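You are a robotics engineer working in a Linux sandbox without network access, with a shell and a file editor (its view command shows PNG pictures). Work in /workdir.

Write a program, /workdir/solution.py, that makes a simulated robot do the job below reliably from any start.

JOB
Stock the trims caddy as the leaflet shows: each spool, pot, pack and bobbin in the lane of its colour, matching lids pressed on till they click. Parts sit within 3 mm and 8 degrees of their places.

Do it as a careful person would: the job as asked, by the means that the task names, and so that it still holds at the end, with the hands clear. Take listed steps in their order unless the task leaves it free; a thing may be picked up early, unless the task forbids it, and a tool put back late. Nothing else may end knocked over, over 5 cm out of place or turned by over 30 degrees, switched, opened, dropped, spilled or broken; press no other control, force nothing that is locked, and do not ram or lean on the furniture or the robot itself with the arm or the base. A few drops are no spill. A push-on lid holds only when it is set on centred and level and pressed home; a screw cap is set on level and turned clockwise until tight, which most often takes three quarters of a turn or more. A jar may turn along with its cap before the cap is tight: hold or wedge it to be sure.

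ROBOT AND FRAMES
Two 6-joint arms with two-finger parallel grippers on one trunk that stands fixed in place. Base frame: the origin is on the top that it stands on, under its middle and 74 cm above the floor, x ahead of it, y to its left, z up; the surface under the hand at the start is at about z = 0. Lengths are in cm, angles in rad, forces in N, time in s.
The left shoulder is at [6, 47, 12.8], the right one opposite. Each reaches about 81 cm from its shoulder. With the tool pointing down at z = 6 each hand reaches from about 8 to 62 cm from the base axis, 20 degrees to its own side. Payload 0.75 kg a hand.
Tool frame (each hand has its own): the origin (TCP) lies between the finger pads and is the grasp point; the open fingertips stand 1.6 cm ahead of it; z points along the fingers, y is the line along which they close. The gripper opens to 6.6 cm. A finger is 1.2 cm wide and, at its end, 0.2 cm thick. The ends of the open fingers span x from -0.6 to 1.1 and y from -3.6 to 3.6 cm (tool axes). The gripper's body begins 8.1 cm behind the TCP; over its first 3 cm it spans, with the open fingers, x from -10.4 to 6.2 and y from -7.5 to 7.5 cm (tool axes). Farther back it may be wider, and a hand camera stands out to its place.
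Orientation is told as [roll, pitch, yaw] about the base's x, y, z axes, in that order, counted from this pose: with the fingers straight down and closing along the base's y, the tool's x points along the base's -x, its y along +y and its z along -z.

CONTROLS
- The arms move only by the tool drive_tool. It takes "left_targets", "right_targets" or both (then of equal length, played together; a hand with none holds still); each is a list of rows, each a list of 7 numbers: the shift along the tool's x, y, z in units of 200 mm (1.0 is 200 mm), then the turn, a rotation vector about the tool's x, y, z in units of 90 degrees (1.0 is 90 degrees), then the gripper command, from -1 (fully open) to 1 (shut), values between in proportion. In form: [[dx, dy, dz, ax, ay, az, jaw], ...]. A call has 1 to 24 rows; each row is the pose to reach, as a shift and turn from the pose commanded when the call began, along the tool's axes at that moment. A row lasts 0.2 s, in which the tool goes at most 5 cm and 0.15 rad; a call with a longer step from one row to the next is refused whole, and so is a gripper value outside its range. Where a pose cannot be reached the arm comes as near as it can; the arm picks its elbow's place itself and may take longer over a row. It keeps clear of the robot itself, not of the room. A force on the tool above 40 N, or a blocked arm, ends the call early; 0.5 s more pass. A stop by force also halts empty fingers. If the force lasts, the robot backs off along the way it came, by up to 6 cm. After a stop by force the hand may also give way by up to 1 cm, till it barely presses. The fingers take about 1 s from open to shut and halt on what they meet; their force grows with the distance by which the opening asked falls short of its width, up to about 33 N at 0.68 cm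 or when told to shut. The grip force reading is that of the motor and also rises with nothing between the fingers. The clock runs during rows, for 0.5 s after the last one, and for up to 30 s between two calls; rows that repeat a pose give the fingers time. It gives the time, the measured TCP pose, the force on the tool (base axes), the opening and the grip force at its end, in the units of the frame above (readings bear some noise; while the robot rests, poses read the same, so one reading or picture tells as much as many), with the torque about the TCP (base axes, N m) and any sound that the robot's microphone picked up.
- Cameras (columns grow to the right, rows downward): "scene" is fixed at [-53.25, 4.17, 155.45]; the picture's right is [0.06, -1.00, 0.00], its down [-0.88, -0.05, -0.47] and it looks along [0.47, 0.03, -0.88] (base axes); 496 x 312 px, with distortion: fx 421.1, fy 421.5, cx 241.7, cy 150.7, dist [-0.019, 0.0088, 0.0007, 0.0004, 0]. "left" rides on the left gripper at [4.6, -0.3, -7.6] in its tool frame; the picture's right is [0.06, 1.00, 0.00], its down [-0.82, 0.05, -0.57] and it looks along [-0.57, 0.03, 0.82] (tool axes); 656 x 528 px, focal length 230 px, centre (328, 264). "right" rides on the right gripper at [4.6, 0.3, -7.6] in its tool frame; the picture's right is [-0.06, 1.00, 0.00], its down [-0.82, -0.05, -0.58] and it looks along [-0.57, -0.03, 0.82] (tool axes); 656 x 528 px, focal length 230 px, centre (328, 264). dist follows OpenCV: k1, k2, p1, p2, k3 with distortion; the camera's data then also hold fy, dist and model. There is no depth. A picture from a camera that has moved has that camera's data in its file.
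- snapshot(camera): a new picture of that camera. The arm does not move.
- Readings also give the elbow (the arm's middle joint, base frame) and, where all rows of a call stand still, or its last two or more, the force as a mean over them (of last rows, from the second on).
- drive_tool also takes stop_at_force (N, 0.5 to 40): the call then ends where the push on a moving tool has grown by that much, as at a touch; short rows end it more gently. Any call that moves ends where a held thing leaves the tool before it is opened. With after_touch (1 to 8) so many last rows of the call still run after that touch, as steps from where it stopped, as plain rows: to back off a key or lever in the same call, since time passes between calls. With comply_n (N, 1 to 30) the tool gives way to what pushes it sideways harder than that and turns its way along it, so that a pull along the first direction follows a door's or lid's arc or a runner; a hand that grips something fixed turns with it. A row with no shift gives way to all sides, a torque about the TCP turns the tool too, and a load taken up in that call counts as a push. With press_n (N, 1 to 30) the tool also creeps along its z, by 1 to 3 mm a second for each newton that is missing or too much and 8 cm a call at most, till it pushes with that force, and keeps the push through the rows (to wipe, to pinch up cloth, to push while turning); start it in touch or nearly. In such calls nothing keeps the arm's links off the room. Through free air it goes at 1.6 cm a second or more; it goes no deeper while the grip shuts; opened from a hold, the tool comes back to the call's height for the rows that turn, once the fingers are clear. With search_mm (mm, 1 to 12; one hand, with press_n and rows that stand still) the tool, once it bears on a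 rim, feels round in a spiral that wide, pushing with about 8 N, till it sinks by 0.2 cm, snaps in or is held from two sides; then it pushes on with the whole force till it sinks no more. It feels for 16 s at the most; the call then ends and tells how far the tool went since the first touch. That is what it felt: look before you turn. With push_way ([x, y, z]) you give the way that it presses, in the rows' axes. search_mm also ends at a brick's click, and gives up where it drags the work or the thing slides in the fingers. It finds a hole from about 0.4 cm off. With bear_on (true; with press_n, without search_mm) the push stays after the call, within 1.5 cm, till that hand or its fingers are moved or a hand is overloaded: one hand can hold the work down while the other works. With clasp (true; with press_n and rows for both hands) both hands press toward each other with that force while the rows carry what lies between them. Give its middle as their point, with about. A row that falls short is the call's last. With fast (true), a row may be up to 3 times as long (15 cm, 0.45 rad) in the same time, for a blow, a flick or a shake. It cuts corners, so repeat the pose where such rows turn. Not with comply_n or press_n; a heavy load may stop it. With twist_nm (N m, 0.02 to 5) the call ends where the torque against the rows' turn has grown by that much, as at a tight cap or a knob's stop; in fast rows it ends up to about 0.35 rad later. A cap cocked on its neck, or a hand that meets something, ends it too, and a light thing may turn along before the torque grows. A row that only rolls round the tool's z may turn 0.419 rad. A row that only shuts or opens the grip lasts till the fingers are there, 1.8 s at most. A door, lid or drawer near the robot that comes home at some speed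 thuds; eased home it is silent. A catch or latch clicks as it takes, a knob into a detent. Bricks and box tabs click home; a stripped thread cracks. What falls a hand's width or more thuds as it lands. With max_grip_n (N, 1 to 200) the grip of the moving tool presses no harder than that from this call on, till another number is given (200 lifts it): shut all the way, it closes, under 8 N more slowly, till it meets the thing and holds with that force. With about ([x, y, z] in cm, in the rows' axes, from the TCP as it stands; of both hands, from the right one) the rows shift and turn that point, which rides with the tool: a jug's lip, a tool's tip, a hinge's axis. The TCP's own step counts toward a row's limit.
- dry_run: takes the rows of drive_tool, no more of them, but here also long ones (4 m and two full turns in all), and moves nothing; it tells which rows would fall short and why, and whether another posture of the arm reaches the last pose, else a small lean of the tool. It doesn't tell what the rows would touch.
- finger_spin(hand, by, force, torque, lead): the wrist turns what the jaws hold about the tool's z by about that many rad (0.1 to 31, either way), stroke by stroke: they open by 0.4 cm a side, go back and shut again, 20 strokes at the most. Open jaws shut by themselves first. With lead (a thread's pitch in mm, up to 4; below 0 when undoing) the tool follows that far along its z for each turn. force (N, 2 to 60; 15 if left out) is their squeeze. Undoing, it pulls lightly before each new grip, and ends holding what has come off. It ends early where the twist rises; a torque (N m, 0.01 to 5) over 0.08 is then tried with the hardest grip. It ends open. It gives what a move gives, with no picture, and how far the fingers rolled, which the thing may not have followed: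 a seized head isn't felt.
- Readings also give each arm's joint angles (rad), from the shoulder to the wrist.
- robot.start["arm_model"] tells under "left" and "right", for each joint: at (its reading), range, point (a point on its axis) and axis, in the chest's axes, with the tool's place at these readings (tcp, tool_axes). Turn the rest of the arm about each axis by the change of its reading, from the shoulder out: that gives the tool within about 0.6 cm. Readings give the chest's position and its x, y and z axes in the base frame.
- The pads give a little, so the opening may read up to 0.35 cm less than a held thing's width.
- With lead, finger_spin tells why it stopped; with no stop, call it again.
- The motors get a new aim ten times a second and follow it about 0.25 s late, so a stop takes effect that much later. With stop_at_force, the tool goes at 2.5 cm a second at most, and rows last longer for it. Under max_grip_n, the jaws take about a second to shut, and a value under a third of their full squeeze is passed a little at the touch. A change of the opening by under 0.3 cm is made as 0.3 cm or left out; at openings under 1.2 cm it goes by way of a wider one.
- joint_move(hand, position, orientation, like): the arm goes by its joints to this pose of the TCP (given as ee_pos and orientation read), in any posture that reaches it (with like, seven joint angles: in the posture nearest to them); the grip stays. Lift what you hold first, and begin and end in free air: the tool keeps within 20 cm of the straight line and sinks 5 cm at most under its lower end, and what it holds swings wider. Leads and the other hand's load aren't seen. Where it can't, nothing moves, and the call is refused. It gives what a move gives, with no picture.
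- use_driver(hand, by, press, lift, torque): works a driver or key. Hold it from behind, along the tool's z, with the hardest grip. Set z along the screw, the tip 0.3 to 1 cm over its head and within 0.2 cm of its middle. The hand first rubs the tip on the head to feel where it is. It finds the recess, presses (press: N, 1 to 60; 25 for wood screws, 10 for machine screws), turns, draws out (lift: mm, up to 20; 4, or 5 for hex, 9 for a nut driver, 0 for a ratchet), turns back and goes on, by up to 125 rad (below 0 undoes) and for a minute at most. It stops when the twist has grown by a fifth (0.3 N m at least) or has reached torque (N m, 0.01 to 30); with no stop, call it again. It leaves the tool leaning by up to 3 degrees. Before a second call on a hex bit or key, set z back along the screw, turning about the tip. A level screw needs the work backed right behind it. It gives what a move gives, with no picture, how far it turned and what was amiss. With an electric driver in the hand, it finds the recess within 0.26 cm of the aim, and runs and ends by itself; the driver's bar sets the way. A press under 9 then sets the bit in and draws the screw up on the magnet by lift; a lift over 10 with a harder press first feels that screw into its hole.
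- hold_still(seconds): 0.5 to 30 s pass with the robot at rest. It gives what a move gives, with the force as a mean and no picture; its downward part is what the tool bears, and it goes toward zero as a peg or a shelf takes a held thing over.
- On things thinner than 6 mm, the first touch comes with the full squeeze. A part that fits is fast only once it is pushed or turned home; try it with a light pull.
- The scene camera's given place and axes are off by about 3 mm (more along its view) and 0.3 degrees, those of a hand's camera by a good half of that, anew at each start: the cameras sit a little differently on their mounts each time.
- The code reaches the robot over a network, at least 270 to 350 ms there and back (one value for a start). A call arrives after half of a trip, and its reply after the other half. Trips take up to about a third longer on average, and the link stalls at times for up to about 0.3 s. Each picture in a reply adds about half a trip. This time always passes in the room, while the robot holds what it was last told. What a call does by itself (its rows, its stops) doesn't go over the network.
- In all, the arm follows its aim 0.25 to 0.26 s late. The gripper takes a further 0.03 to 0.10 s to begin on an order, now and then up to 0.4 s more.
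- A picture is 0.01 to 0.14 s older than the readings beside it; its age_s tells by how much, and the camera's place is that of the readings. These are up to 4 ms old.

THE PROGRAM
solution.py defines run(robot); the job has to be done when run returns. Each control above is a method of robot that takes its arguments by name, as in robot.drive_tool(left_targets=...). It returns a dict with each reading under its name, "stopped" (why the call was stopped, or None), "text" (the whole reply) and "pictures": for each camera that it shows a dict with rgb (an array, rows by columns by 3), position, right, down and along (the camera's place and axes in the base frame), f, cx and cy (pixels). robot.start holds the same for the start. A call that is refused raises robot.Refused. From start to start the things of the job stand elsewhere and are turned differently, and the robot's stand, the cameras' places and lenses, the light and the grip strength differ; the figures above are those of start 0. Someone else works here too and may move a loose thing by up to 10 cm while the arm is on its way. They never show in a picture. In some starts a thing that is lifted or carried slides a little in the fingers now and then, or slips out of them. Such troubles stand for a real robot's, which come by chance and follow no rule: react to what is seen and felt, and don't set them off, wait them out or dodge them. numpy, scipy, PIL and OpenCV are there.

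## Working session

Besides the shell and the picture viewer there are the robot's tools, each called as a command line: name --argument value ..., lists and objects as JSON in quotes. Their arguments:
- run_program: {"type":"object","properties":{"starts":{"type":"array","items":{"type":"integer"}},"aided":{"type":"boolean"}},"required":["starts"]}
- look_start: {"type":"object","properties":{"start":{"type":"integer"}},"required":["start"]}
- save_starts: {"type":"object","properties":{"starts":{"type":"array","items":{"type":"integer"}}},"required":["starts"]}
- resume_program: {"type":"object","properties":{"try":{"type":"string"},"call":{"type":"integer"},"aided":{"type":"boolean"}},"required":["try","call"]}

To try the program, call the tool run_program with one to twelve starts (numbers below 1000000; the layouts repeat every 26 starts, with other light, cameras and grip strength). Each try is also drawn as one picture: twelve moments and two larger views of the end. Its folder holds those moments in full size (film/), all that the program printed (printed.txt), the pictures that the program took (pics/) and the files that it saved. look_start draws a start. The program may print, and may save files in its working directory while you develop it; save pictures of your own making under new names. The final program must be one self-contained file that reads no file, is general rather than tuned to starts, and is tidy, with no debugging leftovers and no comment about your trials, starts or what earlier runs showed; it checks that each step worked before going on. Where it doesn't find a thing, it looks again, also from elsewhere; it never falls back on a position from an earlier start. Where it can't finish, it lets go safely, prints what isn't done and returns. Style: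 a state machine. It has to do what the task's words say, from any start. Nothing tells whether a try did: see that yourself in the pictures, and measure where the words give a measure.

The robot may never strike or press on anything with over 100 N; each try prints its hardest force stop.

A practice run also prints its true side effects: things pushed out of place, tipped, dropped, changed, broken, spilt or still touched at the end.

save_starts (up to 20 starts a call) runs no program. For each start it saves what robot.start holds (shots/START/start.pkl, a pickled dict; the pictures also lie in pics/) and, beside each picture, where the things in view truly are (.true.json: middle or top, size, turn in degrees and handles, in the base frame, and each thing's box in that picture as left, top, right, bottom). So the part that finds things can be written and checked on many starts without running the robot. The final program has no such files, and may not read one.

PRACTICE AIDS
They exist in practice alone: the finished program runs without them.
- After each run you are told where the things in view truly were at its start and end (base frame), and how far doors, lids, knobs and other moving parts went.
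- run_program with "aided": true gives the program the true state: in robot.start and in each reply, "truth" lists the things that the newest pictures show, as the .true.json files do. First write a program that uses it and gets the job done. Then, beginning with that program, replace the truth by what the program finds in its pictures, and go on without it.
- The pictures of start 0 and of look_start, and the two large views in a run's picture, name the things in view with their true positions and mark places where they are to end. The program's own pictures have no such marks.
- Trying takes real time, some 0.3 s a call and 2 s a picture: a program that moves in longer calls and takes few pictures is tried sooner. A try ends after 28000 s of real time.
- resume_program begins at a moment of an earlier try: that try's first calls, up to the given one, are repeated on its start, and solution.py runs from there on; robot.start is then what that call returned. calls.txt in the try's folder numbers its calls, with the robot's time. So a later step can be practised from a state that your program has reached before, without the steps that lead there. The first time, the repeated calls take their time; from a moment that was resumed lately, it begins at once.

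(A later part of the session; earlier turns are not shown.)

run_program --starts '[86,87,88,89,90,91,92,93,94,95,96,97]'

```text
start 86: the program ran to its end; ended at 1114 s after 573 calls; force stops 0; side effects: none; picture: runs/026_start86/film.png
truly, at the start (base frame, cm): trims caddy middle [32.0, 9.5, 2.9], turned -90.0 degrees; black trims spool middle [54.3, 38.4, 1.7], turned 89.0 degrees; black ring pot middle [43.6, -24.0, 2.5], turned -168.0 degrees; black hook tape pack middle [26.7, 26.6, 2.1], turned -158.0 degrees; black plastic bobbin middle [25.1, -15.5, 1.3], turned 110.0 degrees; pink trims spool middle [33.7, 40.2, 3.7], turned -178.0 degrees; pink ring pot middle [44.0, -10.8, 2.5], turned 90.0 degrees; pink hook tape pack middle [26.3, 37.5, 2.9], turned 139.0 degrees; pink plastic bobbin middle [30.2, -17.2, 1.3], turned -61.0 degrees; white trims spool middle [37.7, 26.3, 2.9], turned 75.0 degrees; white ring pot middle [45.7, -16.3, 2.5], turned -88.0 degrees; white hook tape pack middle [26.7, 49.9, 2.9], turned 172.0 degrees; white plastic bobbin middle [16.3, -23.3, 0.5], turned -25.0 degrees; black pot lid middle [37.0, -18.9, 1.3], turned -166.0 degrees; white pot lid middle [35.5, -7.1, 1.3], turned -137.0 degrees; pot board middle [35.5, -18.0, 0.4], turned -90.0 degrees
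truly, at the end (base frame, cm): trims caddy middle [32.0, 9.5, 2.9], turned -90.0 degrees; black trims spool middle [39.4, 17.7, 4.7], turned -138.0 degrees; black ring pot middle [32.8, 17.7, 3.5], turned -88.0 degrees; black hook tape pack middle [27.4, 17.8, 3.9], turned 90.0 degrees; black plastic bobbin middle [23.6, 17.7, 2.3], turned 17.0 degrees; pink trims spool middle [39.5, 9.5, 4.7], turned 154.0 degrees; pink ring pot middle [32.9, 9.6, 3.5], turned 78.0 degrees; pink hook tape pack middle [27.5, 9.5, 3.9], turned 90.0 degrees; pink plastic bobbin middle [23.6, 9.6, 2.3], turned -76.0 degrees; white trims spool middle [39.5, 1.3, 4.7], turned 58.0 degrees; white hook tape pack middle [27.4, 1.4, 3.9], turned 90.0 degrees; white plastic bobbin middle [23.6, 1.3, 2.3], turned -74.0 degrees; black pot lid middle [32.8, 17.7, 4.9], turned -100.0 degrees; pink pot lid middle [32.9, 9.6, 4.9], turned -115.0 degrees; white pot lid middle [32.9, 1.4, 4.9], turned -126.0 degrees; spool board middle [35.5, 39.5, 0.4], turned -90.0 degrees
black bobbin: in place
pink bobbin: in place
white bobbin: in place
black pot: in place
pink pot: in place
white pot: in place
black lid: in place
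pink lid: in place
white lid: in place
black pack: in place
pink pack: in place
white pack: in place
black spool: in place
pink spool: in place
white spool: in place
The caddy is stocked.

start 87: the program ran to its end; ended at 1123 s after 566 calls; force stops 0; side effects: none; picture: runs/026_start87/film.png
truly, at the start (base frame, cm): trims caddy middle [33.2, 0.1, 2.9], turned -92.0 degrees; black trims spool middle [53.4, 27.6, 1.7], turned -93.0 degrees; black ring pot middle [50.7, -35.0, 2.2], turned 156.0 degrees; black hook tape pack middle [35.7, 31.2, 2.9], turned -72.0 degrees; black plastic bobbin middle [18.2, -29.8, 0.5], turned 96.0 degrees; pink trims spool middle [31.5, 14.5, 2.8], turned -174.0 degrees; pink ring pot middle [42.6, -17.4, 2.5], turned 173.0 degrees; pink hook tape pack middle [24.8, 28.4, 2.9], turned 174.0 degrees; pink plastic bobbin middle [23.9, -22.5, 1.3], turned 154.0 degrees; white trims spool middle [25.3, 21.4, 3.7], turned -48.0 degrees; white ring pot middle [47.0, -25.2, 2.5], turned -18.0 degrees; white hook tape pack middle [33.6, 43.5, 1.4], turned 143.0 degrees; black pot lid middle [36.3, -28.0, 1.3], turned 89.0 degrees; pink pot lid middle [36.1, -35.2, 1.3], turned 89.0 degrees; white pot lid middle [36.4, -20.8, 1.3], turned 89.0 degrees; pot board middle [36.3, -28.0, 0.4], turned -91.0 degrees
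truly, at the end (base frame, cm): trims caddy middle [33.2, 0.1, 2.9], turned -91.0 degrees; black trims spool middle [40.8, 8.1, 4.7], turned -43.0 degrees; black ring pot middle [34.1, 8.2, 3.5], turned -152.0 degrees; black hook tape pack middle [28.8, 8.3, 3.9], turned -91.0 degrees; black plastic bobbin middle [24.9, 8.4, 2.3], turned -112.0 degrees; pink trims spool middle [40.7, -0.2, 4.7], turned -177.0 degrees; pink ring pot middle [34.0, 0.0, 3.5], turned -168.0 degrees; pink hook tape pack middle [28.5, 0.1, 3.9], turned 88.0 degrees; pink plastic bobbin middle [24.7, 0.2, 2.3], turned 117.0 degrees; white trims spool middle [40.5, -8.3, 4.7], turned -1.0 degrees; white ring pot middle [33.8, -8.1, 3.5], turned -3.0 degrees; white hook tape pack middle [28.4, -8.1, 3.9], turned -92.0 degrees; white plastic bobbin middle [24.6, -8.0, 2.3], turned 127.0 degrees; black pot lid middle [34.1, 8.2, 4.9], turned 103.0 degrees; pink pot lid middle [34.0, 0.0, 4.9], turned 117.0 degrees; white pot lid middle [33.8, -8.1, 4.9], turned 100.0 degrees
black bobbin: in place
pink bobbin: in place
white bobbin: in place
black pot: in place
pink pot: in place
white pot: in place
black lid: in place
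pink lid: in place
white lid: in place
black pack: in place
pink pack: in place
white pack: in place
black spool: in place
pink spool: in place
white spool: in place
The caddy is stocked.

start 88: the program ran to its end; ended at 1114 s after 561 calls; force stops 0; side effects: none; picture: runs/026_start88/film.png
truly, at the start (base frame, cm): trims caddy middle [35.0, 8.4, 2.9], turned -85.0 degrees; black trims spool middle [50.0, 23.9, 1.7], turned -176.0 degrees; black ring pot middle [24.5, -10.8, 2.5], turned 65.0 degrees; black hook tape pack middle [28.4, 26.7, 2.6], turned 109.0 degrees; pink trims spool middle [45.0, 37.0, 3.7], turned -9.0 degrees; pink ring pot middle [43.6, -12.1, 2.5], turned 93.0 degrees; pink hook tape pack middle [31.0, 34.0, 2.9], turned -110.0 degrees; pink plastic bobbin middle [31.9, -16.4, 1.3], turned 93.0 degrees; white trims spool middle [37.2, 44.2, 3.7], turned 31.0 degrees; white ring pot middle [43.2, -24.6, 2.5], turned -137.0 degrees; white hook tape pack middle [26.6, 42.9, 2.9], turned -56.0 degrees; white plastic bobbin middle [23.2, -24.2, 1.3], turned -9.0 degrees; black pot lid middle [37.2, -16.6, 1.3], turned -172.0 degrees; pink pot lid middle [34.3, -27.8, 1.3], turned 123.0 degrees; white pot lid middle [35.5, -10.8, 1.3], turned 90.0 degrees; pot board middle [35.5, -18.0, 0.4], turned -90.0 degrees
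truly, at the end (base frame, cm): trims caddy middle [35.0, 8.4, 2.9], turned -85.0 degrees; black trims spool middle [41.8, 17.2, 4.7], turned 130.0 degrees; black ring pot middle [35.2, 16.6, 3.5], turned 92.0 degrees; black hook tape pack middle [29.8, 16.2, 3.9], turned 94.0 degrees; black plastic bobbin middle [26.0, 16.0, 2.3], turned 93.0 degrees; pink trims spool middle [42.5, 9.0, 4.7], turned -42.0 degrees; pink ring pot middle [35.8, 8.5, 3.5], turned 114.0 degrees; pink hook tape pack middle [30.4, 8.1, 3.9], turned -86.0 degrees; pink plastic bobbin middle [26.6, 7.7, 2.3], turned 65.0 degrees; white trims spool middle [43.1, 0.9, 4.7], turned -4.0 degrees; white ring pot middle [36.5, 0.4, 3.5], turned -102.0 degrees; white hook tape pack middle [31.0, -0.1, 3.9], turned -85.0 degrees; white plastic bobbin middle [27.4, -0.4, 2.3], turned -59.0 degrees; black pot lid middle [35.2, 16.6, 4.9], turned -121.0 degrees; pink pot lid middle [35.8, 8.5, 4.9], turned 110.0 degrees; white pot lid middle [36.5, 0.4, 4.9], turned 97.0 degrees
black bobbin: in place
pink bobbin: in place
white bobbin: in place
black pot: in place
pink pot: it is not where it was
pink pot: in place
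white pot: in place
black lid: in place
pink lid: in place
white lid: in place
black pack: in place
pink pack: in place
white pack: in place
black spool: in place
pink spool: in place
white spool: in place
The caddy is stocked.

start 89: the program ran to its end; ended at 1066 s after 536 calls; force stops 0; side effects: none; picture: runs/026_start89/film.png
truly, at the start (base frame, cm): trims caddy middle [32.0, -0.5, 2.9], turned -90.0 degrees; black trims spool middle [38.6, 31.0, 3.7], turned -157.0 degrees; black ring pot middle [29.8, -17.9, 2.5], turned 162.0 degrees; black hook tape pack middle [43.3, 17.1, 2.6], turned 70.0 degrees; pink trims spool middle [24.6, 14.8, 2.6], turned 10.0 degrees; pink ring pot middle [44.0, -20.8, 2.5], turned 90.0 degrees; pink hook tape pack middle [26.3, 28.8, 2.9], turned 161.0 degrees; pink plastic bobbin middle [21.3, -22.4, 1.0], turned 55.0 degrees; white trims spool middle [36.0, 23.1, 3.7], turned 9.0 degrees; white ring pot middle [44.0, -28.0, 2.5], turned 90.0 degrees; white hook tape pack middle [27.8, 39.6, 2.9], turned 7.0 degrees; white plastic bobbin middle [24.2, -29.2, 1.3], turned 35.0 degrees; black pot lid middle [32.4, -27.2, 1.3], turned -11.0 degrees; pink pot lid middle [35.5, -35.2, 1.3], turned 90.0 degrees; white pot lid middle [37.3, -17.9, 1.3], turned -115.0 degrees; pot board middle [35.5, -28.0, 0.4], turned -90.0 degrees
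truly, at the end (base frame, cm): trims caddy middle [32.0, -0.7, 2.9], turned -91.0 degrees; black trims spool middle [39.6, 7.4, 4.7], turned 180.0 degrees; black ring pot middle [32.9, 7.5, 3.5], turned 167.0 degrees; black hook tape pack middle [27.5, 7.6, 3.9], turned 89.0 degrees; black plastic bobbin middle [23.7, 7.5, 2.3], turned -144.0 degrees; pink trims spool middle [39.5, -0.8, 4.7], turned -121.0 degrees; pink ring pot middle [32.9, -0.7, 3.5], turned 113.0 degrees; pink hook tape pack middle [27.4, -0.7, 3.9], turned 89.0 degrees; pink plastic bobbin middle [23.6, -0.6, 2.3], turned 11.0 degrees; white trims spool middle [39.5, -9.1, 4.7], turned -43.0 degrees; white ring pot middle [32.8, -8.9, 3.5], turned 125.0 degrees; white hook tape pack middle [27.4, -8.8, 3.9], turned -91.0 degrees; white plastic bobbin middle [23.6, -8.8, 2.3], turned 7.0 degrees; black pot lid middle [32.9, 7.5, 4.9], turned 36.0 degrees; pink pot lid middle [32.9, -0.7, 4.9], turned 129.0 degrees; white pot lid middle [32.8, -8.9, 4.9], turned -97.0 degrees
black bobbin: in place
pink bobbin: it is not where it was
pink bobbin: in place
white bobbin: in place
black pot: in place
pink pot: in place
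white pot: in place
black lid: in place
pink lid: in place
white lid: in place
black pack: in place
pink pack: in place
white pack: in place
black spool: in place
pink spool: in place
white spool: in place
The caddy is stocked.

start 90: the program ran to its end; ended at 1016 s after 502 calls; force stops 0; side effects: none; picture: runs/026_start90/film.png
truly, at the start (base frame, cm): trims caddy middle [30.6, 2.1, 2.9], turned 166.0 degrees; black trims spool middle [53.1, 31.0, 1.7], turned 76.0 degrees; black ring pot middle [42.1, -32.8, 2.5], turned -94.0 degrees; black hook tape pack middle [46.1, 20.6, 2.9], turned 156.0 degrees; pink trims spool middle [37.2, 21.7, 3.7], turned -156.0 degrees; pink ring pot middle [43.0, -19.3, 2.5], turned -27.0 degrees; pink hook tape pack middle [32.3, 36.8, 2.9], turned -24.0 degrees; pink plastic bobbin middle [21.1, -21.8, 1.0], turned 165.0 degrees; white trims spool middle [45.6, 45.1, 1.7], turned 177.0 degrees; white ring pot middle [45.5, -26.7, 2.5], turned -77.0 degrees; white hook tape pack middle [27.9, 29.9, 2.9], turned 8.0 degrees; white plastic bobbin middle [23.8, -29.4, 1.3], turned -160.0 degrees; black pot lid middle [35.5, -28.0, 1.3], turned 90.0 degrees; pink pot lid middle [35.7, -37.4, 1.3], turned 135.0 degrees; white pot lid middle [31.4, -17.1, 1.3], turned -169.0 degrees; pot board middle [35.5, -28.0, 0.4], turned -90.0 degrees
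truly, at the end (base frame, cm): trims caddy middle [30.6, 2.1, 2.9], turned 166.0 degrees; black trims spool middle [36.7, -7.2, 4.7], turned 107.0 degrees; black ring pot middle [38.4, -0.7, 3.5], turned -51.0 degrees; black hook tape pack middle [39.7, 4.5, 3.9], turned 166.0 degrees; black plastic bobbin middle [40.6, 8.3, 2.3], turned -39.0 degrees; pink trims spool middle [28.7, -5.2, 4.7], turned 177.0 degrees; pink ring pot middle [30.4, 1.4, 3.5], turned -4.0 degrees; pink hook tape pack middle [31.7, 6.5, 3.9], turned -14.0 degrees; pink plastic bobbin middle [32.7, 10.3, 2.3], turned 53.0 degrees; white trims spool middle [20.8, -3.1, 4.7], turned 107.0 degrees; white ring pot middle [22.5, 3.4, 3.5], turned -24.0 degrees; white hook tape pack middle [23.8, 8.5, 3.9], turned -15.0 degrees; white plastic bobbin middle [24.8, 12.3, 2.3], turned -176.0 degrees; black pot lid middle [38.4, -0.7, 4.9], turned 112.0 degrees; pink pot lid middle [30.4, 1.4, 4.9], turned -175.0 degrees; white pot lid middle [22.5, 3.4, 4.9], turned -142.0 degrees
black bobbin: in place
pink bobbin: in place
white bobbin: in place
black pot: in place
pink pot: in place
white pot: in place
black lid: in place
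pink lid: in place
white lid: in place
black pack: in place
pink pack: in place
white pack: in place
black spool: in place
pink spool: in place
white spool: in place
The caddy is stocked.

start 91: the program ran to its end; ended at 913 s after 492 calls; force stops 0; side effects: none; picture: runs/026_start91/film.png
truly, at the start (base frame, cm): trims caddy middle [24.7, 0.2, 2.9], turned -159.0 degrees; black trims spool middle [34.3, 34.6, 3.7], turned 43.0 degrees; black ring pot middle [49.4, -32.1, 2.2], turned -70.0 degrees; black hook tape pack middle [47.7, 29.9, 2.9], turned 66.0 degrees; black plastic bobbin middle [23.9, -38.1, 1.3], turned 48.0 degrees; pink trims spool middle [43.6, 19.5, 3.7], turned -84.0 degrees; pink ring pot middle [42.6, -20.2, 2.5], turned 93.0 degrees; pink hook tape pack middle [31.2, 27.6, 2.9], turned -11.0 degrees; pink plastic bobbin middle [21.6, -24.3, 1.3], turned 170.0 degrees; white trims spool middle [48.0, 36.4, 3.7], turned -114.0 degrees; white ring pot middle [39.9, -27.0, 2.5], turned 3.0 degrees; white hook tape pack middle [28.3, 36.4, 2.9], turned -85.0 degrees; white plastic bobbin middle [17.3, -36.3, 0.5], turned 105.0 degrees; black pot lid middle [33.6, -28.8, 1.3], turned 47.0 degrees; pink pot lid middle [39.2, -38.3, 1.3], turned -98.0 degrees; white pot lid middle [33.1, -21.4, 1.3], turned -19.0 degrees
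truly, at the end (base frame, cm): trims caddy middle [24.7, 0.2, 2.9], turned -159.0 degrees; black trims spool middle [35.1, -3.9, 4.7], turned 11.0 degrees; black ring pot middle [32.6, 2.3, 3.5], turned -14.0 degrees; black hook tape pack middle [30.7, 7.5, 3.9], turned 21.0 degrees; black plastic bobbin middle [29.4, 11.0, 2.3], turned -44.0 degrees; pink trims spool middle [27.4, -6.8, 4.7], turned -115.0 degrees; pink ring pot middle [25.1, -0.5, 3.5], turned 127.0 degrees; pink hook tape pack middle [23.0, 4.6, 3.9], turned 21.0 degrees; pink plastic bobbin middle [21.8, 8.1, 2.3], turned -153.0 degrees; white trims spool middle [19.7, -9.7, 4.7], turned 174.0 degrees; white ring pot middle [17.3, -3.4, 3.5], turned 41.0 degrees; white hook tape pack middle [15.4, 1.7, 3.9], turned -159.0 degrees; white plastic bobbin middle [14.1, 5.1, 2.3], turned 160.0 degrees; black pot lid middle [32.6, 2.3, 4.9], turned 75.0 degrees; pink pot lid middle [25.1, -0.5, 4.9], turned -51.0 degrees; white pot lid middle [17.3, -3.4, 4.9], turned 3.0 degrees
black bobbin: in place
pink bobbin: in place
white bobbin: in place
black pot: in place
pink pot: in place
white pot: in place
black lid: in place
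pink lid: in place
white lid: in place
black pack: in place
pink pack: in place
white pack: in place
black spool: in place
pink spool: in place
white spool: in place
The caddy is stocked.

start 92: the program ran to its end; ended at 941 s after 489 calls; force stops 0; side effects: none; picture: runs/026_start92/film.png
truly, at the start (base frame, cm): trims caddy middle [33.6, -0.6, 2.9], turned -92.0 degrees; black trims spool middle [28.2, 16.5, 2.9], turned 59.0 degrees; black ring pot middle [47.4, -35.8, 2.5], turned 128.0 degrees; black hook tape pack middle [46.4, 25.9, 2.9], turned -40.0 degrees; black plastic bobbin middle [30.9, -40.1, 0.9], turned -160.0 degrees; pink trims spool middle [43.7, 17.3, 2.9], turned -93.0 degrees; pink ring pot middle [44.7, -18.3, 2.5], turned 1.0 degrees; pink hook tape pack middle [31.9, 29.6, 2.9], turned 104.0 degrees; pink plastic bobbin middle [28.0, -18.1, 1.3], turned -53.0 degrees; white trims spool middle [48.0, 33.1, 3.7], turned 166.0 degrees; white ring pot middle [46.6, -26.1, 2.5], turned -16.0 degrees; white hook tape pack middle [28.9, 38.0, 2.9], turned 157.0 degrees; black pot lid middle [30.3, -28.0, 1.3], turned 160.0 degrees; pink pot lid middle [39.1, -36.9, 1.3], turned 17.0 degrees; white pot lid middle [35.5, -17.9, 1.3], turned 153.0 degrees; pot board middle [35.5, -28.0, 0.4], turned -90.0 degrees
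truly, at the end (base frame, cm): trims caddy middle [33.6, -0.6, 2.9], turned -92.0 degrees; black trims spool middle [41.4, 7.3, 4.7], turned 75.0 degrees; black ring pot middle [34.7, 7.5, 3.5], turned -176.0 degrees; black hook tape pack middle [29.4, 7.7, 3.9], turned -92.0 degrees; black plastic bobbin middle [25.5, 7.9, 2.3], turned -54.0 degrees; pink trims spool middle [41.2, -0.9, 4.7], turned -119.0 degrees; pink hook tape pack middle [29.1, -0.6, 3.9], turned 88.0 degrees; pink plastic bobbin middle [25.3, -0.3, 2.3], turned -95.0 degrees; white trims spool middle [40.9, -9.1, 4.7], turned 151.0 degrees; white ring pot middle [34.2, -8.8, 3.5], turned 22.0 degrees; white hook tape pack middle [28.8, -8.7, 3.9], turned -92.0 degrees; black pot lid middle [34.7, 7.5, 4.9], turned -132.0 degrees; pink pot lid middle [34.5, -0.6, 4.9], turned 59.0 degrees; white pot lid middle [34.2, -8.8, 4.9], turned 163.0 degrees; pink sleep shorts middle [33.9, 56.0, 3.2], its own corners (two of the hem, then the upper outer ends) [[37.9, 60.8, 0.1], [26.9, 58.9, 0.1], [25.2, 61.1, 2.5], [38.2, 65.1, 0.5]], the middle of its top edge [25.4, 56.8, 4.5], 19% lying open; spool board middle [35.5, 32.5, 0.4], turned -94.0 degrees
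black bobbin: in place
pink bobbin: in place
white bobbin: in place
black pot: in place
pink pot: in place
white pot: in place
black lid: in place
pink lid: in place
white lid: in place
black pack: in place
pink pack: in place
white pack: in place
black spool: in place
pink spool: in place
white spool: in place
The caddy is stocked.

start 93: the program ran to its end; ended at 961 s after 507 calls; force stops 0; side effects: none; picture: runs/026_start93/film.png
truly, at the start (base frame, cm): trims caddy middle [31.8, -0.4, 2.9], turned -87.0 degrees; black trims spool middle [36.7, 27.2, 3.7], turned 38.0 degrees; black ring pot middle [37.7, -39.6, 2.5], turned 104.0 degrees; black hook tape pack middle [34.8, 16.0, 2.1], turned 157.0 degrees; black plastic bobbin middle [21.0, -37.9, 1.3], turned 116.0 degrees; pink trims spool middle [46.9, 27.3, 3.7], turned -146.0 degrees; pink ring pot middle [43.2, -22.3, 2.5], turned 83.0 degrees; pink hook tape pack middle [29.3, 43.9, 1.0], turned -21.0 degrees; pink plastic bobbin middle [29.5, -18.2, 1.3], turned -114.0 degrees; white trims spool middle [38.5, 37.7, 3.7], turned -125.0 degrees; white ring pot middle [20.4, -17.4, 2.1], turned -87.0 degrees; white hook tape pack middle [27.6, 32.0, 2.9], turned 23.0 degrees; white plastic bobbin middle [25.7, -32.1, 1.3], turned -105.0 degrees; black pot lid middle [47.3, -36.7, 1.1], turned 161.0 degrees; pink pot lid middle [33.6, -27.1, 1.3], turned -81.0 degrees; white pot lid middle [36.6, -20.9, 1.3], turned 159.0 degrees
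truly, at the end (base frame, cm): trims caddy middle [31.8, -0.4, 2.9], turned -87.0 degrees; black trims spool middle [38.9, 8.2, 4.7], turned 25.0 degrees; black ring pot middle [32.1, 7.8, 3.5], turned 176.0 degrees; black hook tape pack middle [26.8, 7.6, 3.9], turned 94.0 degrees; black plastic bobbin middle [23.0, 7.4, 2.3], turned -94.0 degrees; pink trims spool middle [39.3, 0.0, 4.7], turned -176.0 degrees; white trims spool middle [39.7, -8.1, 4.7], turned 158.0 degrees; white ring pot middle [33.1, -8.4, 3.5], turned -84.0 degrees; white hook tape pack middle [27.7, -8.8, 3.9], turned -88.0 degrees; black pot lid middle [32.1, 7.8, 4.9], turned -149.0 degrees; pink pot lid middle [32.6, -0.2, 4.9], turned -48.0 degrees; pink sleep shorts middle [33.9, 56.0, 3.2], its own corners (two of the hem, then the upper outer ends) [[37.9, 60.8, 0.1], [26.9, 58.9, 0.1], [25.2, 61.1, 2.5], [38.2, 65.1, 0.5]], the middle of its top edge [25.4, 56.8, 4.5], 20% lying open; spool board middle [35.5, 29.5, 0.4], turned -90.0 degrees; pot board middle [33.9, -28.5, 0.4], turned -97.0 degrees; core board middle [39.0, 44.5, -19.1], turned -90.0 degrees; clamp frame middle [44.2, 44.5, -16.3], turned -90.0 degrees
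black bobbin: in place
pink bobbin: in place
white bobbin: in place
black pot: in place
pink pot: in place
white pot: it is not where it was
white pot: in place
black lid: in place
pink lid: in place
white lid: in place
black pack: in place
pink pack: in place
white pack: in place
black spool: in place
pink spool: in place
white spool: in place
The caddy is stocked.

start 94: the program ran to its end; ended at 980 s after 492 calls; force stops 0; side effects: none; picture: runs/026_start94/film.png
truly, at the start (base frame, cm): trims caddy middle [24.3, -0.3, 2.9], turned 1.0 degrees; black trims spool middle [35.3, 15.6, 2.9], turned -26.0 degrees; black ring pot middle [33.6, -40.1, 2.2], turned 2.0 degrees; black hook tape pack middle [34.5, 40.7, 2.9], turned -114.0 degrees; pink trims spool middle [44.5, 15.3, 2.9], turned -121.0 degrees; pink ring pot middle [43.5, -17.6, 2.5], turned -140.0 degrees; pink hook tape pack middle [28.8, 24.5, 2.9], turned -119.0 degrees; pink plastic bobbin middle [29.2, -19.4, 1.3], turned 40.0 degrees; white trims spool middle [26.8, 14.5, 1.7], turned -18.0 degrees; white ring pot middle [48.6, -36.4, 2.5], turned 115.0 degrees; white hook tape pack middle [25.6, 33.4, 2.9], turned 86.0 degrees; white plastic bobbin middle [27.9, -38.2, 1.3], turned 165.0 degrees; black pot lid middle [21.4, -24.6, 1.2], turned 172.0 degrees; pink pot lid middle [33.2, -31.1, 1.3], turned 169.0 degrees; white pot lid middle [36.2, -24.3, 1.3], turned -14.0 degrees; pot board middle [35.5, -28.0, 0.4], turned -90.0 degrees
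truly, at the end (base frame, cm): trims caddy middle [24.3, -0.3, 2.9], turned 1.0 degrees; black trims spool middle [16.1, 7.0, 4.7], turned -59.0 degrees; black ring pot middle [16.0, 0.4, 3.5], turned 93.0 degrees; black hook tape pack middle [16.1, -5.0, 3.9], turned -179.0 degrees; black plastic bobbin middle [16.2, -8.8, 2.3], turned 150.0 degrees; pink trims spool middle [24.3, 7.1, 4.7], turned -141.0 degrees; pink ring pot middle [24.4, 0.5, 3.5], turned -98.0 degrees; pink hook tape pack middle [24.4, -4.9, 3.9], turned -179.0 degrees; pink plastic bobbin middle [24.4, -8.7, 2.3], turned 66.0 degrees; white trims spool middle [32.5, 7.3, 4.7], turned 38.0 degrees; white ring pot middle [32.6, 0.6, 3.5], turned 157.0 degrees; white hook tape pack middle [32.6, -4.8, 3.9], turned 1.0 degrees; white plastic bobbin middle [32.6, -8.6, 2.3], turned -141.0 degrees; black pot lid middle [16.0, 0.4, 4.9], turned -103.0 degrees; pink pot lid middle [24.4, 0.5, 4.9], turned -148.0 degrees; white pot lid middle [32.6, 0.6, 4.9], turned 14.0 degrees
black bobbin: in place
pink bobbin: in place
white bobbin: in place
black pot: in place
pink pot: in place
white pot: in place
black lid: in place
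pink lid: in place
white lid: in place
black pack: in place
pink pack: in place
white pack: in place
black spool: in place
pink spool: in place
white spool: in place
The caddy is stocked.

start 95: the program ran to its end; ended at 1107 s after 556 calls; force stops 0; side effects: none; picture: runs/026_start95/film.png
truly, at the start (base frame, cm): trims caddy middle [29.2, 1.8, 2.9], turned 149.0 degrees; black trims spool middle [53.3, 28.1, 1.7], turned -93.0 degrees; black ring pot middle [50.5, -28.2, 2.1], turned -175.0 degrees; black hook tape pack middle [44.4, 44.9, 0.8], turned 21.0 degrees; black plastic bobbin middle [22.2, -31.2, 1.3], turned 6.0 degrees; pink trims spool middle [26.8, 20.8, 3.7], turned 177.0 degrees; pink ring pot middle [44.0, -20.8, 2.5], turned 90.0 degrees; pink hook tape pack middle [30.7, 43.4, 0.8], turned 8.0 degrees; pink plastic bobbin middle [48.6, -19.1, 1.3], turned 98.0 degrees; white trims spool middle [40.6, 27.7, 3.7], turned 180.0 degrees; white ring pot middle [45.3, -40.4, 2.1], turned 116.0 degrees; white hook tape pack middle [24.7, 42.0, 2.6], turned 91.0 degrees; white plastic bobbin middle [24.7, -37.8, 1.3], turned -31.0 degrees; black pot lid middle [27.9, -20.3, 1.3], turned -116.0 degrees; pink pot lid middle [33.4, -35.4, 1.3], turned 63.0 degrees; white pot lid middle [34.9, -17.8, 1.3], turned -108.0 degrees
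truly, at the end (base frame, cm): trims caddy middle [29.2, 1.8, 2.9], turned 149.0 degrees; black trims spool middle [32.4, -8.8, 4.7], turned 57.0 degrees; black ring pot middle [35.9, -3.0, 3.5], turned -109.0 degrees; black hook tape pack middle [38.7, 1.5, 3.9], turned 150.0 degrees; black plastic bobbin middle [40.6, 4.8, 2.3], turned 61.0 degrees; pink trims spool middle [25.4, -4.6, 4.7], turned 167.0 degrees; pink ring pot middle [28.8, 1.2, 3.5], turned 116.0 degrees; pink hook tape pack middle [31.6, 5.7, 3.9], turned -31.0 degrees; pink plastic bobbin middle [33.5, 9.0, 2.3], turned 133.0 degrees; white trims spool middle [18.4, -0.5, 4.7], turned 140.0 degrees; white ring pot middle [21.8, 5.3, 3.5], turned -169.0 degrees; white hook tape pack middle [24.6, 9.9, 3.9], turned -31.0 degrees; white plastic bobbin middle [26.5, 13.3, 2.3], turned 84.0 degrees; black pot lid middle [35.9, -3.0, 4.9], turned -105.0 degrees; pink pot lid middle [28.8, 1.2, 4.9], turned 107.0 degrees; white pot lid middle [21.8, 5.3, 4.9], turned -79.0 degrees
black bobbin: in place
pink bobbin: in place
white bobbin: in place
black pot: in place
pink pot: in place
white pot: in place
black lid: in place
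pink lid: it is not where it was
pink lid: in place
white lid: in place
black pack: in place
pink pack: in place
white pack: in place
black spool: in place
pink spool: in place
white spool: in place
The caddy is stocked.

start 96: the program ran to its end; ended at 938 s after 486 calls; force stops 0; side effects: none; picture: runs/026_start96/film.png
truly, at the start (base frame, cm): trims caddy middle [31.7, 5.5, 2.9], turned -91.0 degrees; black trims spool middle [46.2, 20.1, 2.9], turned -133.0 degrees; black ring pot middle [46.6, -35.2, 2.2], turned -34.0 degrees; black hook tape pack middle [23.9, 23.7, 2.9], turned -122.0 degrees; black plastic bobbin middle [15.0, -29.1, 0.5], turned 143.0 degrees; pink trims spool middle [38.2, 31.8, 3.7], turned 82.0 degrees; pink ring pot middle [42.8, -15.4, 2.5], turned -123.0 degrees; pink hook tape pack middle [25.1, 33.4, 2.9], turned -176.0 degrees; pink plastic bobbin middle [21.4, -18.6, 1.1], turned -50.0 degrees; white trims spool middle [33.1, 42.6, 3.7], turned -156.0 degrees; white ring pot middle [48.0, -22.5, 2.5], turned 100.0 degrees; white hook tape pack middle [23.4, 42.8, 2.9], turned -156.0 degrees; white plastic bobbin middle [28.4, -31.5, 1.3], turned 60.0 degrees; black pot lid middle [35.4, -21.7, 1.3], turned -145.0 degrees; pink pot lid middle [35.4, -34.4, 1.3], turned -124.0 degrees; white pot lid middle [34.9, -13.1, 1.3], turned 35.0 degrees
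truly, at the end (base frame, cm): trims caddy middle [31.6, 5.3, 2.9], turned -90.0 degrees; black trims spool middle [39.2, 13.4, 4.7], turned -150.0 degrees; black ring pot middle [32.5, 13.6, 3.5], turned 69.0 degrees; black hook tape pack middle [27.1, 13.5, 3.9], turned -90.0 degrees; black plastic bobbin middle [23.3, 13.6, 2.3], turned -49.0 degrees; pink trims spool middle [39.1, 5.4, 4.7], turned 66.0 degrees; pink ring pot middle [32.4, 5.4, 3.5], turned -95.0 degrees; pink hook tape pack middle [27.0, 5.4, 3.9], turned 89.0 degrees; pink plastic bobbin middle [23.2, 5.4, 2.3], turned 139.0 degrees; white trims spool middle [39.1, -2.9, 4.7], turned 101.0 degrees; white ring pot middle [32.4, -2.8, 3.5], turned 135.0 degrees; white hook tape pack middle [27.0, -2.9, 3.9], turned -91.0 degrees; white plastic bobbin middle [23.2, -2.8, 2.3], turned 38.0 degrees; black pot lid middle [32.5, 13.6, 4.9], turned -91.0 degrees; pink pot lid middle [32.4, 5.4, 4.9], turned -91.0 degrees; white pot lid middle [32.4, -2.8, 4.9], turned 41.0 degrees
black bobbin: in place
pink bobbin: in place
white bobbin: in place
black pot: in place
pink pot: in place
white pot: in place
black lid: in place
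pink lid: in place
white lid: in place
black pack: in place
pink pack: in place
white pack: a pose is out of reach
white pack: in place
black spool: in place
pink spool: in place
white spool: in place
The caddy is stocked.

start 97: the program ran to its end; ended at 1120 s after 560 calls; force stops 0; side effects: none; picture: runs/026_start97/film.png
truly, at the start (base frame, cm): trims caddy middle [24.7, -1.2, 2.9], turned -1.0 degrees; black trims spool middle [34.8, 27.8, 3.7], turned 108.0 degrees; black ring pot middle [35.8, -26.7, 2.5], turned 13.0 degrees; black hook tape pack middle [37.0, 20.7, 2.9], turned 31.0 degrees; black plastic bobbin middle [24.3, -30.9, 1.3], turned -151.0 degrees; pink trims spool middle [45.6, 44.3, 2.9], turned -14.0 degrees; pink ring pot middle [44.0, -20.8, 2.5], turned 90.0 degrees; pink hook tape pack middle [29.1, 24.0, 2.9], turned -61.0 degrees; pink plastic bobbin middle [23.5, -20.0, 1.3], turned 76.0 degrees; white trims spool middle [49.7, 28.0, 3.7], turned -61.0 degrees; white ring pot middle [46.6, -31.3, 2.5], turned 149.0 degrees; white hook tape pack middle [24.1, 40.0, 2.9], turned 38.0 degrees; white plastic bobbin middle [13.0, -28.4, 0.5], turned 152.0 degrees; black pot lid middle [29.4, -23.5, 1.3], turned -106.0 degrees; pink pot lid middle [38.3, -37.2, 1.3], turned -136.0 degrees; white pot lid middle [31.2, -16.6, 1.2], turned 178.0 degrees
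truly, at the end (base frame, cm): trims caddy middle [24.7, -1.2, 2.9], turned -1.0 degrees; black trims spool middle [16.6, 6.5, 4.7], turned 62.0 degrees; black ring pot middle [16.6, -0.1, 3.5], turned 45.0 degrees; black hook tape pack middle [16.4, -5.7, 3.9], turned -1.0 degrees; pink trims spool middle [25.0, 6.3, 4.7], turned -71.0 degrees; pink ring pot middle [24.7, -0.4, 3.5], turned 133.0 degrees; pink hook tape pack middle [24.6, -5.9, 3.9], turned -1.0 degrees; pink plastic bobbin middle [24.6, -9.6, 2.3], turned 145.0 degrees; white trims spool middle [33.0, 6.1, 4.7], turned -93.0 degrees; white ring pot middle [32.9, -0.5, 3.5], turned -174.0 degrees; white hook tape pack middle [32.9, -6.0, 3.9], turned 178.0 degrees; white plastic bobbin middle [32.8, -9.8, 2.3], turned 156.0 degrees; black pot lid middle [16.6, -0.1, 4.9], turned -78.0 degrees; pink pot lid middle [24.7, -0.4, 4.9], turned -80.0 degrees; white pot lid middle [32.9, -0.5, 4.9], turned 175.0 degrees; pink sleep shorts middle [33.9, 56.0, 3.2], its own corners (two of the hem, then the upper outer ends) [[37.9, 60.8, 0.1], [26.9, 58.9, 0.1], [25.2, 61.1, 2.5], [38.2, 65.1, 0.5]], the middle of its top edge [25.4, 56.8, 4.5], 19% lying open
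black bobbin: in place
pink bobbin: it is not where it was
pink bobbin: it is not where it was
pink bobbin: in place
white bobbin: in place
black pot: in place
pink pot: in place
white pot: in place
black lid: in place
pink lid: in place
white lid: in place
black pack: in place
pink pack: in place
white pack: in place
black spool: in place
pink spool: in place
white spool: in place
The caddy is stocked.
```

View /workdir/runs/026_start93/film.png

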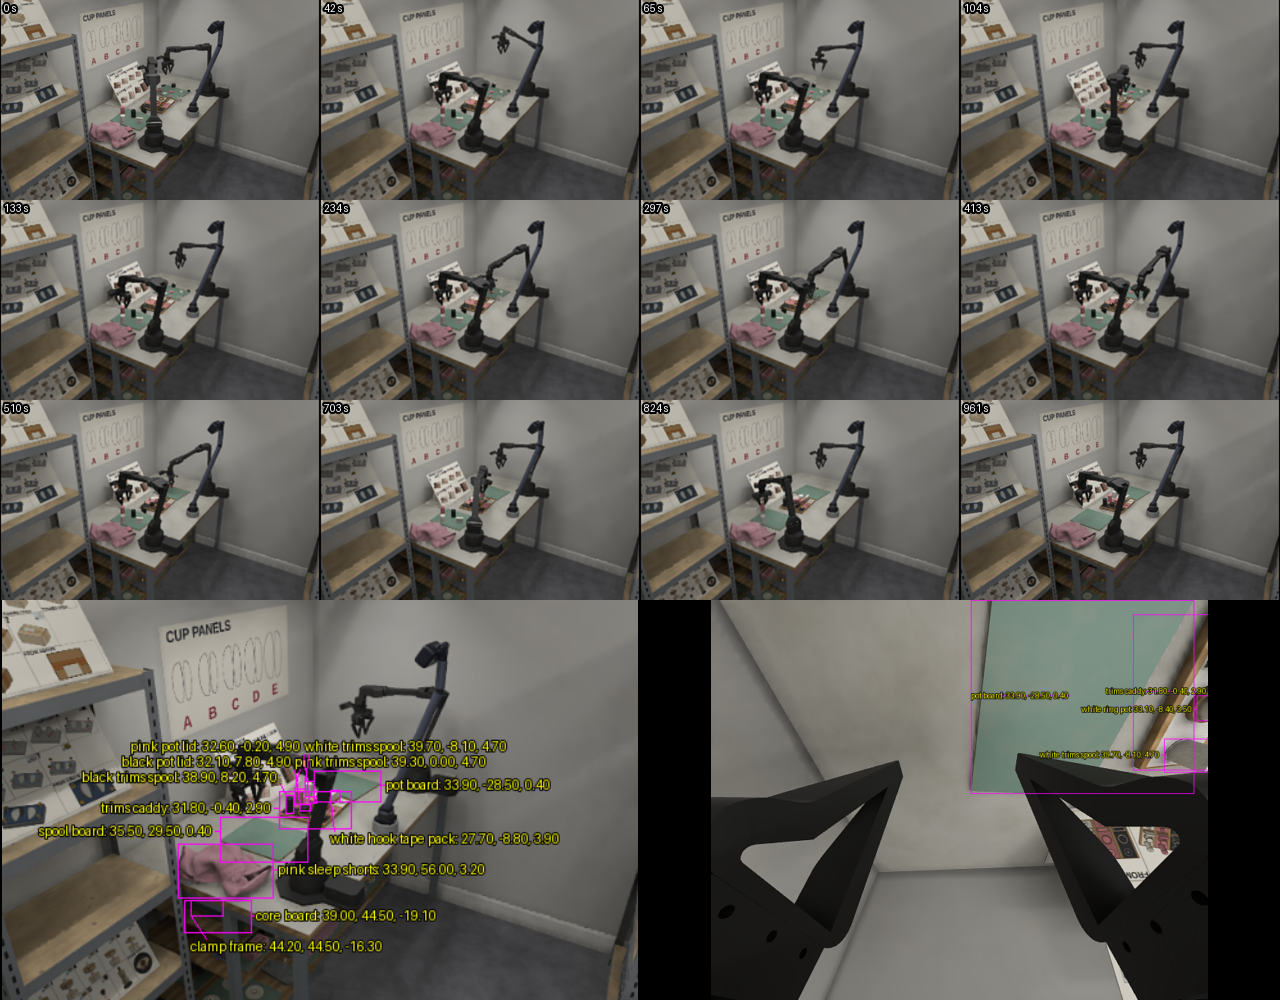

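```bash
cd /workdir; ls runs/026_start93 runs/026_start93/film; ls runs/026_start93/pics | tail; cat runs/026_start93/printed.txt | tail -5; tail -22 runs/026_start93/calls.txt | cut -c1-200; cat src/i_survey.py
```

```text
runs/026_start93:
calls.txt
film
film.png
pics
printed.txt
solution.py

runs/026_start93/film:
00_0s.png
01_42s.png
02_65s.png
03_104s.png
04_133s.png
05_234s.png
06_297s.png
07_413s.png
08_510s.png
09_703s.png
10_824s.png
11_961s.png
548_left.json
548_left.png
550_left.json
550_left.png
552_left.json
552_left.png
555_left.json
555_left.png
557_left.json
557_left.png
white pack: in place
black spool: in place
pink spool: in place
white spool: in place
The caddy is stocked.
486 915.1 s drive_tool
487 915.4 s snapshot
488 918.6 s drive_tool
489 918.9 s snapshot
490 921.8 s drive_tool
491 922.2 s snapshot
492 925.3 s drive_tool
493 925.6 s snapshot
494 929.5 s drive_tool
495 929.8 s snapshot
496 933.4 s drive_tool
497 933.7 s snapshot
498 937.2 s drive_tool
499 937.6 s snapshot
500 940.2 s drive_tool
501 940.6 s snapshot
502 945.0 s drive_tool
503 946.3 s drive_tool
504 946.6 s snapshot
505 950.5 s drive_tool
506 950.8 s snapshot
507 960.9 s drive_tool


# ---------------------------------------------------------------- surveying the table

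# Views are listed for the left arm as x, y, z, yaw and lean, and mirrored for the right one.
PARKED = (33, 42, 21, 0, 0)
OVERVIEW = (31, 10, 21, 0, 0)
ROUND_CADDY = ((2, 4, 15, -1.3, 0.17), (-6, 2, 14, -0.44, 0.52), (0, 9, 16, 0.44, 0), (0, 6, 12, -1.92, 0.35))
SWEEP = ((19, 14, 20, 0, 0), (17, 24, 15, -0.9, -0.1), (28, 36, 18, 0, 0), (36, 20, 21, 0, 0), (44, 15, 21, 0, 0.26),
         (47, 28, 21, 0, 0.26), (46, 41, 21, 0, 0.2), (34, 42, 18, 1.3, 0), (33, 29, 19, -1.3, 0))
CADDY_XS, CADDY_YS = (10, 48), (-26, 26)


def view_pose(arm, x, y, z, yaw, lean):
    side = np.sign(arm.shoulder[1])
    return frame(aim(yaw * side, lean), (x, y * side, z))


def park(scene, arm):
    if distance(arm.pose, view_pose(arm, *PARKED)) > 3:
        arm.opening = OPEN
        travel(scene, arm, view_pose(arm, *PARKED))


def tour(scene, arm, poses):
    """Views from those of the poses that the arm can get to."""
    park(scene, scene.other(arm))
    arm.opening, views = OPEN, []
    for pose in poses:
        try:
            travel(scene, arm, pose)
            views.append(scene.look(arm))
        except Setback:
            continue
    return views


def search_caddy(view, mask):
    """A caddy found afresh in a view and its fit, if it shows there."""
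    caddy = Caddy()
    fit = caddy.sight(view, mask, caddy.search([view], [mask], CADDY_XS, CADDY_YS), 1.2)
    caddy.pose = caddy.lay(*fit.pose[:2, 3], heading(fit.pose))
    return (caddy, fit) if fit.support > 0.38 and fit.count > 150 else None


def first_views(scene, arm, offset):
    """Views of the caddy from several sides and of the arm's half of the table."""
    views = tour(scene, arm, [shift(*offset) @ view_pose(arm, *OVERVIEW)])
    if not views:
        raise Setback("the middle of the table cannot be seen")
    middle = scene.caddy.search(views, [views[0].mask()], CADDY_XS, CADDY_YS)[:2, 3]
    views += tour(scene, arm, [shift(*middle) @ view_pose(arm, *place) for place in ROUND_CADDY]
                  + [shift(*offset) @ view_pose(arm, *place) for place in SWEEP])
    arm.mount = fit_mount(views)
    return views


def caddy_sightings(views):
    """Calibrate an arm on the caddy. If that is moved between two views, it counts as a new landmark."""
    sightings, caddy = [], None
    for index, view in enumerate(views):
        view.locate()
        mask = view.mask()
        fit = caddy and caddy.sight(view, mask, caddy.pose, 0.8 if len(sightings) < 4 else 0.35)
        if not fit or (fit.support < 0.3 and fit.count > 100):
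            caddy, fit = search_caddy(view, mask) or (caddy, None)
        if fit and fit.support > 0.35 and fit.count > 40:
            sightings.append(Sighting.of(view, caddy, fit))
            if index < 5:
                calibrate(sightings)
    if len(sightings) < 3:
        raise Setback("the caddy cannot be made out")
    calibrate(sightings)
    return sightings


def board_sightings(views):
    for view in views:
        view.locate()
    board, masks = Board(), [view.mask() for view in views]
    board.pose = board.search(views, masks, (22, 46), np.sign(views[0].arm.shoulder[1]) * np.array([12, 46]))
    fits = [board.sight(view, mask, board.pose, 0.35) for view, mask in zip(views, masks)]
    return [Sighting.of(view, board, fit) for view, fit in zip(views, fits) if fit.support > 0.3 and fit.count > 40]


def survey(scene, offset):
    """Calibrate both arms and find everything on the table."""
    views, on_caddy, on_boards = [], [], []
    for arm in scene.arms:
        own = first_views(scene, arm, offset)
        on_caddy += caddy_sightings(own)
        on_boards += board_sightings(own[-len(SWEEP):])
        views += own
    for earlier, later in zip(on_caddy, on_caddy[1:]):
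        change = step_between(earlier.landmark.pose, later.landmark.pose)
        if np.linalg.norm(change[:3]) < 2.2 and abs(change[5]) < 0.1:
            later.landmark = earlier.landmark
    calibrate(on_caddy + on_boards)
    for view in views:
        view.locate()
    scene.caddy, scene.boards = on_caddy[-1].landmark, list({sighting.landmark: None for sighting in on_boards})
    scene.cloth = Heap(views)
    scene.leaflet.pose = scene.leaflet.search(views, [view.mask() for view in views], (40, 62), (-18, 18))
    find(scene, views, TABLE_XS, 0.88 * scene.sides())
```

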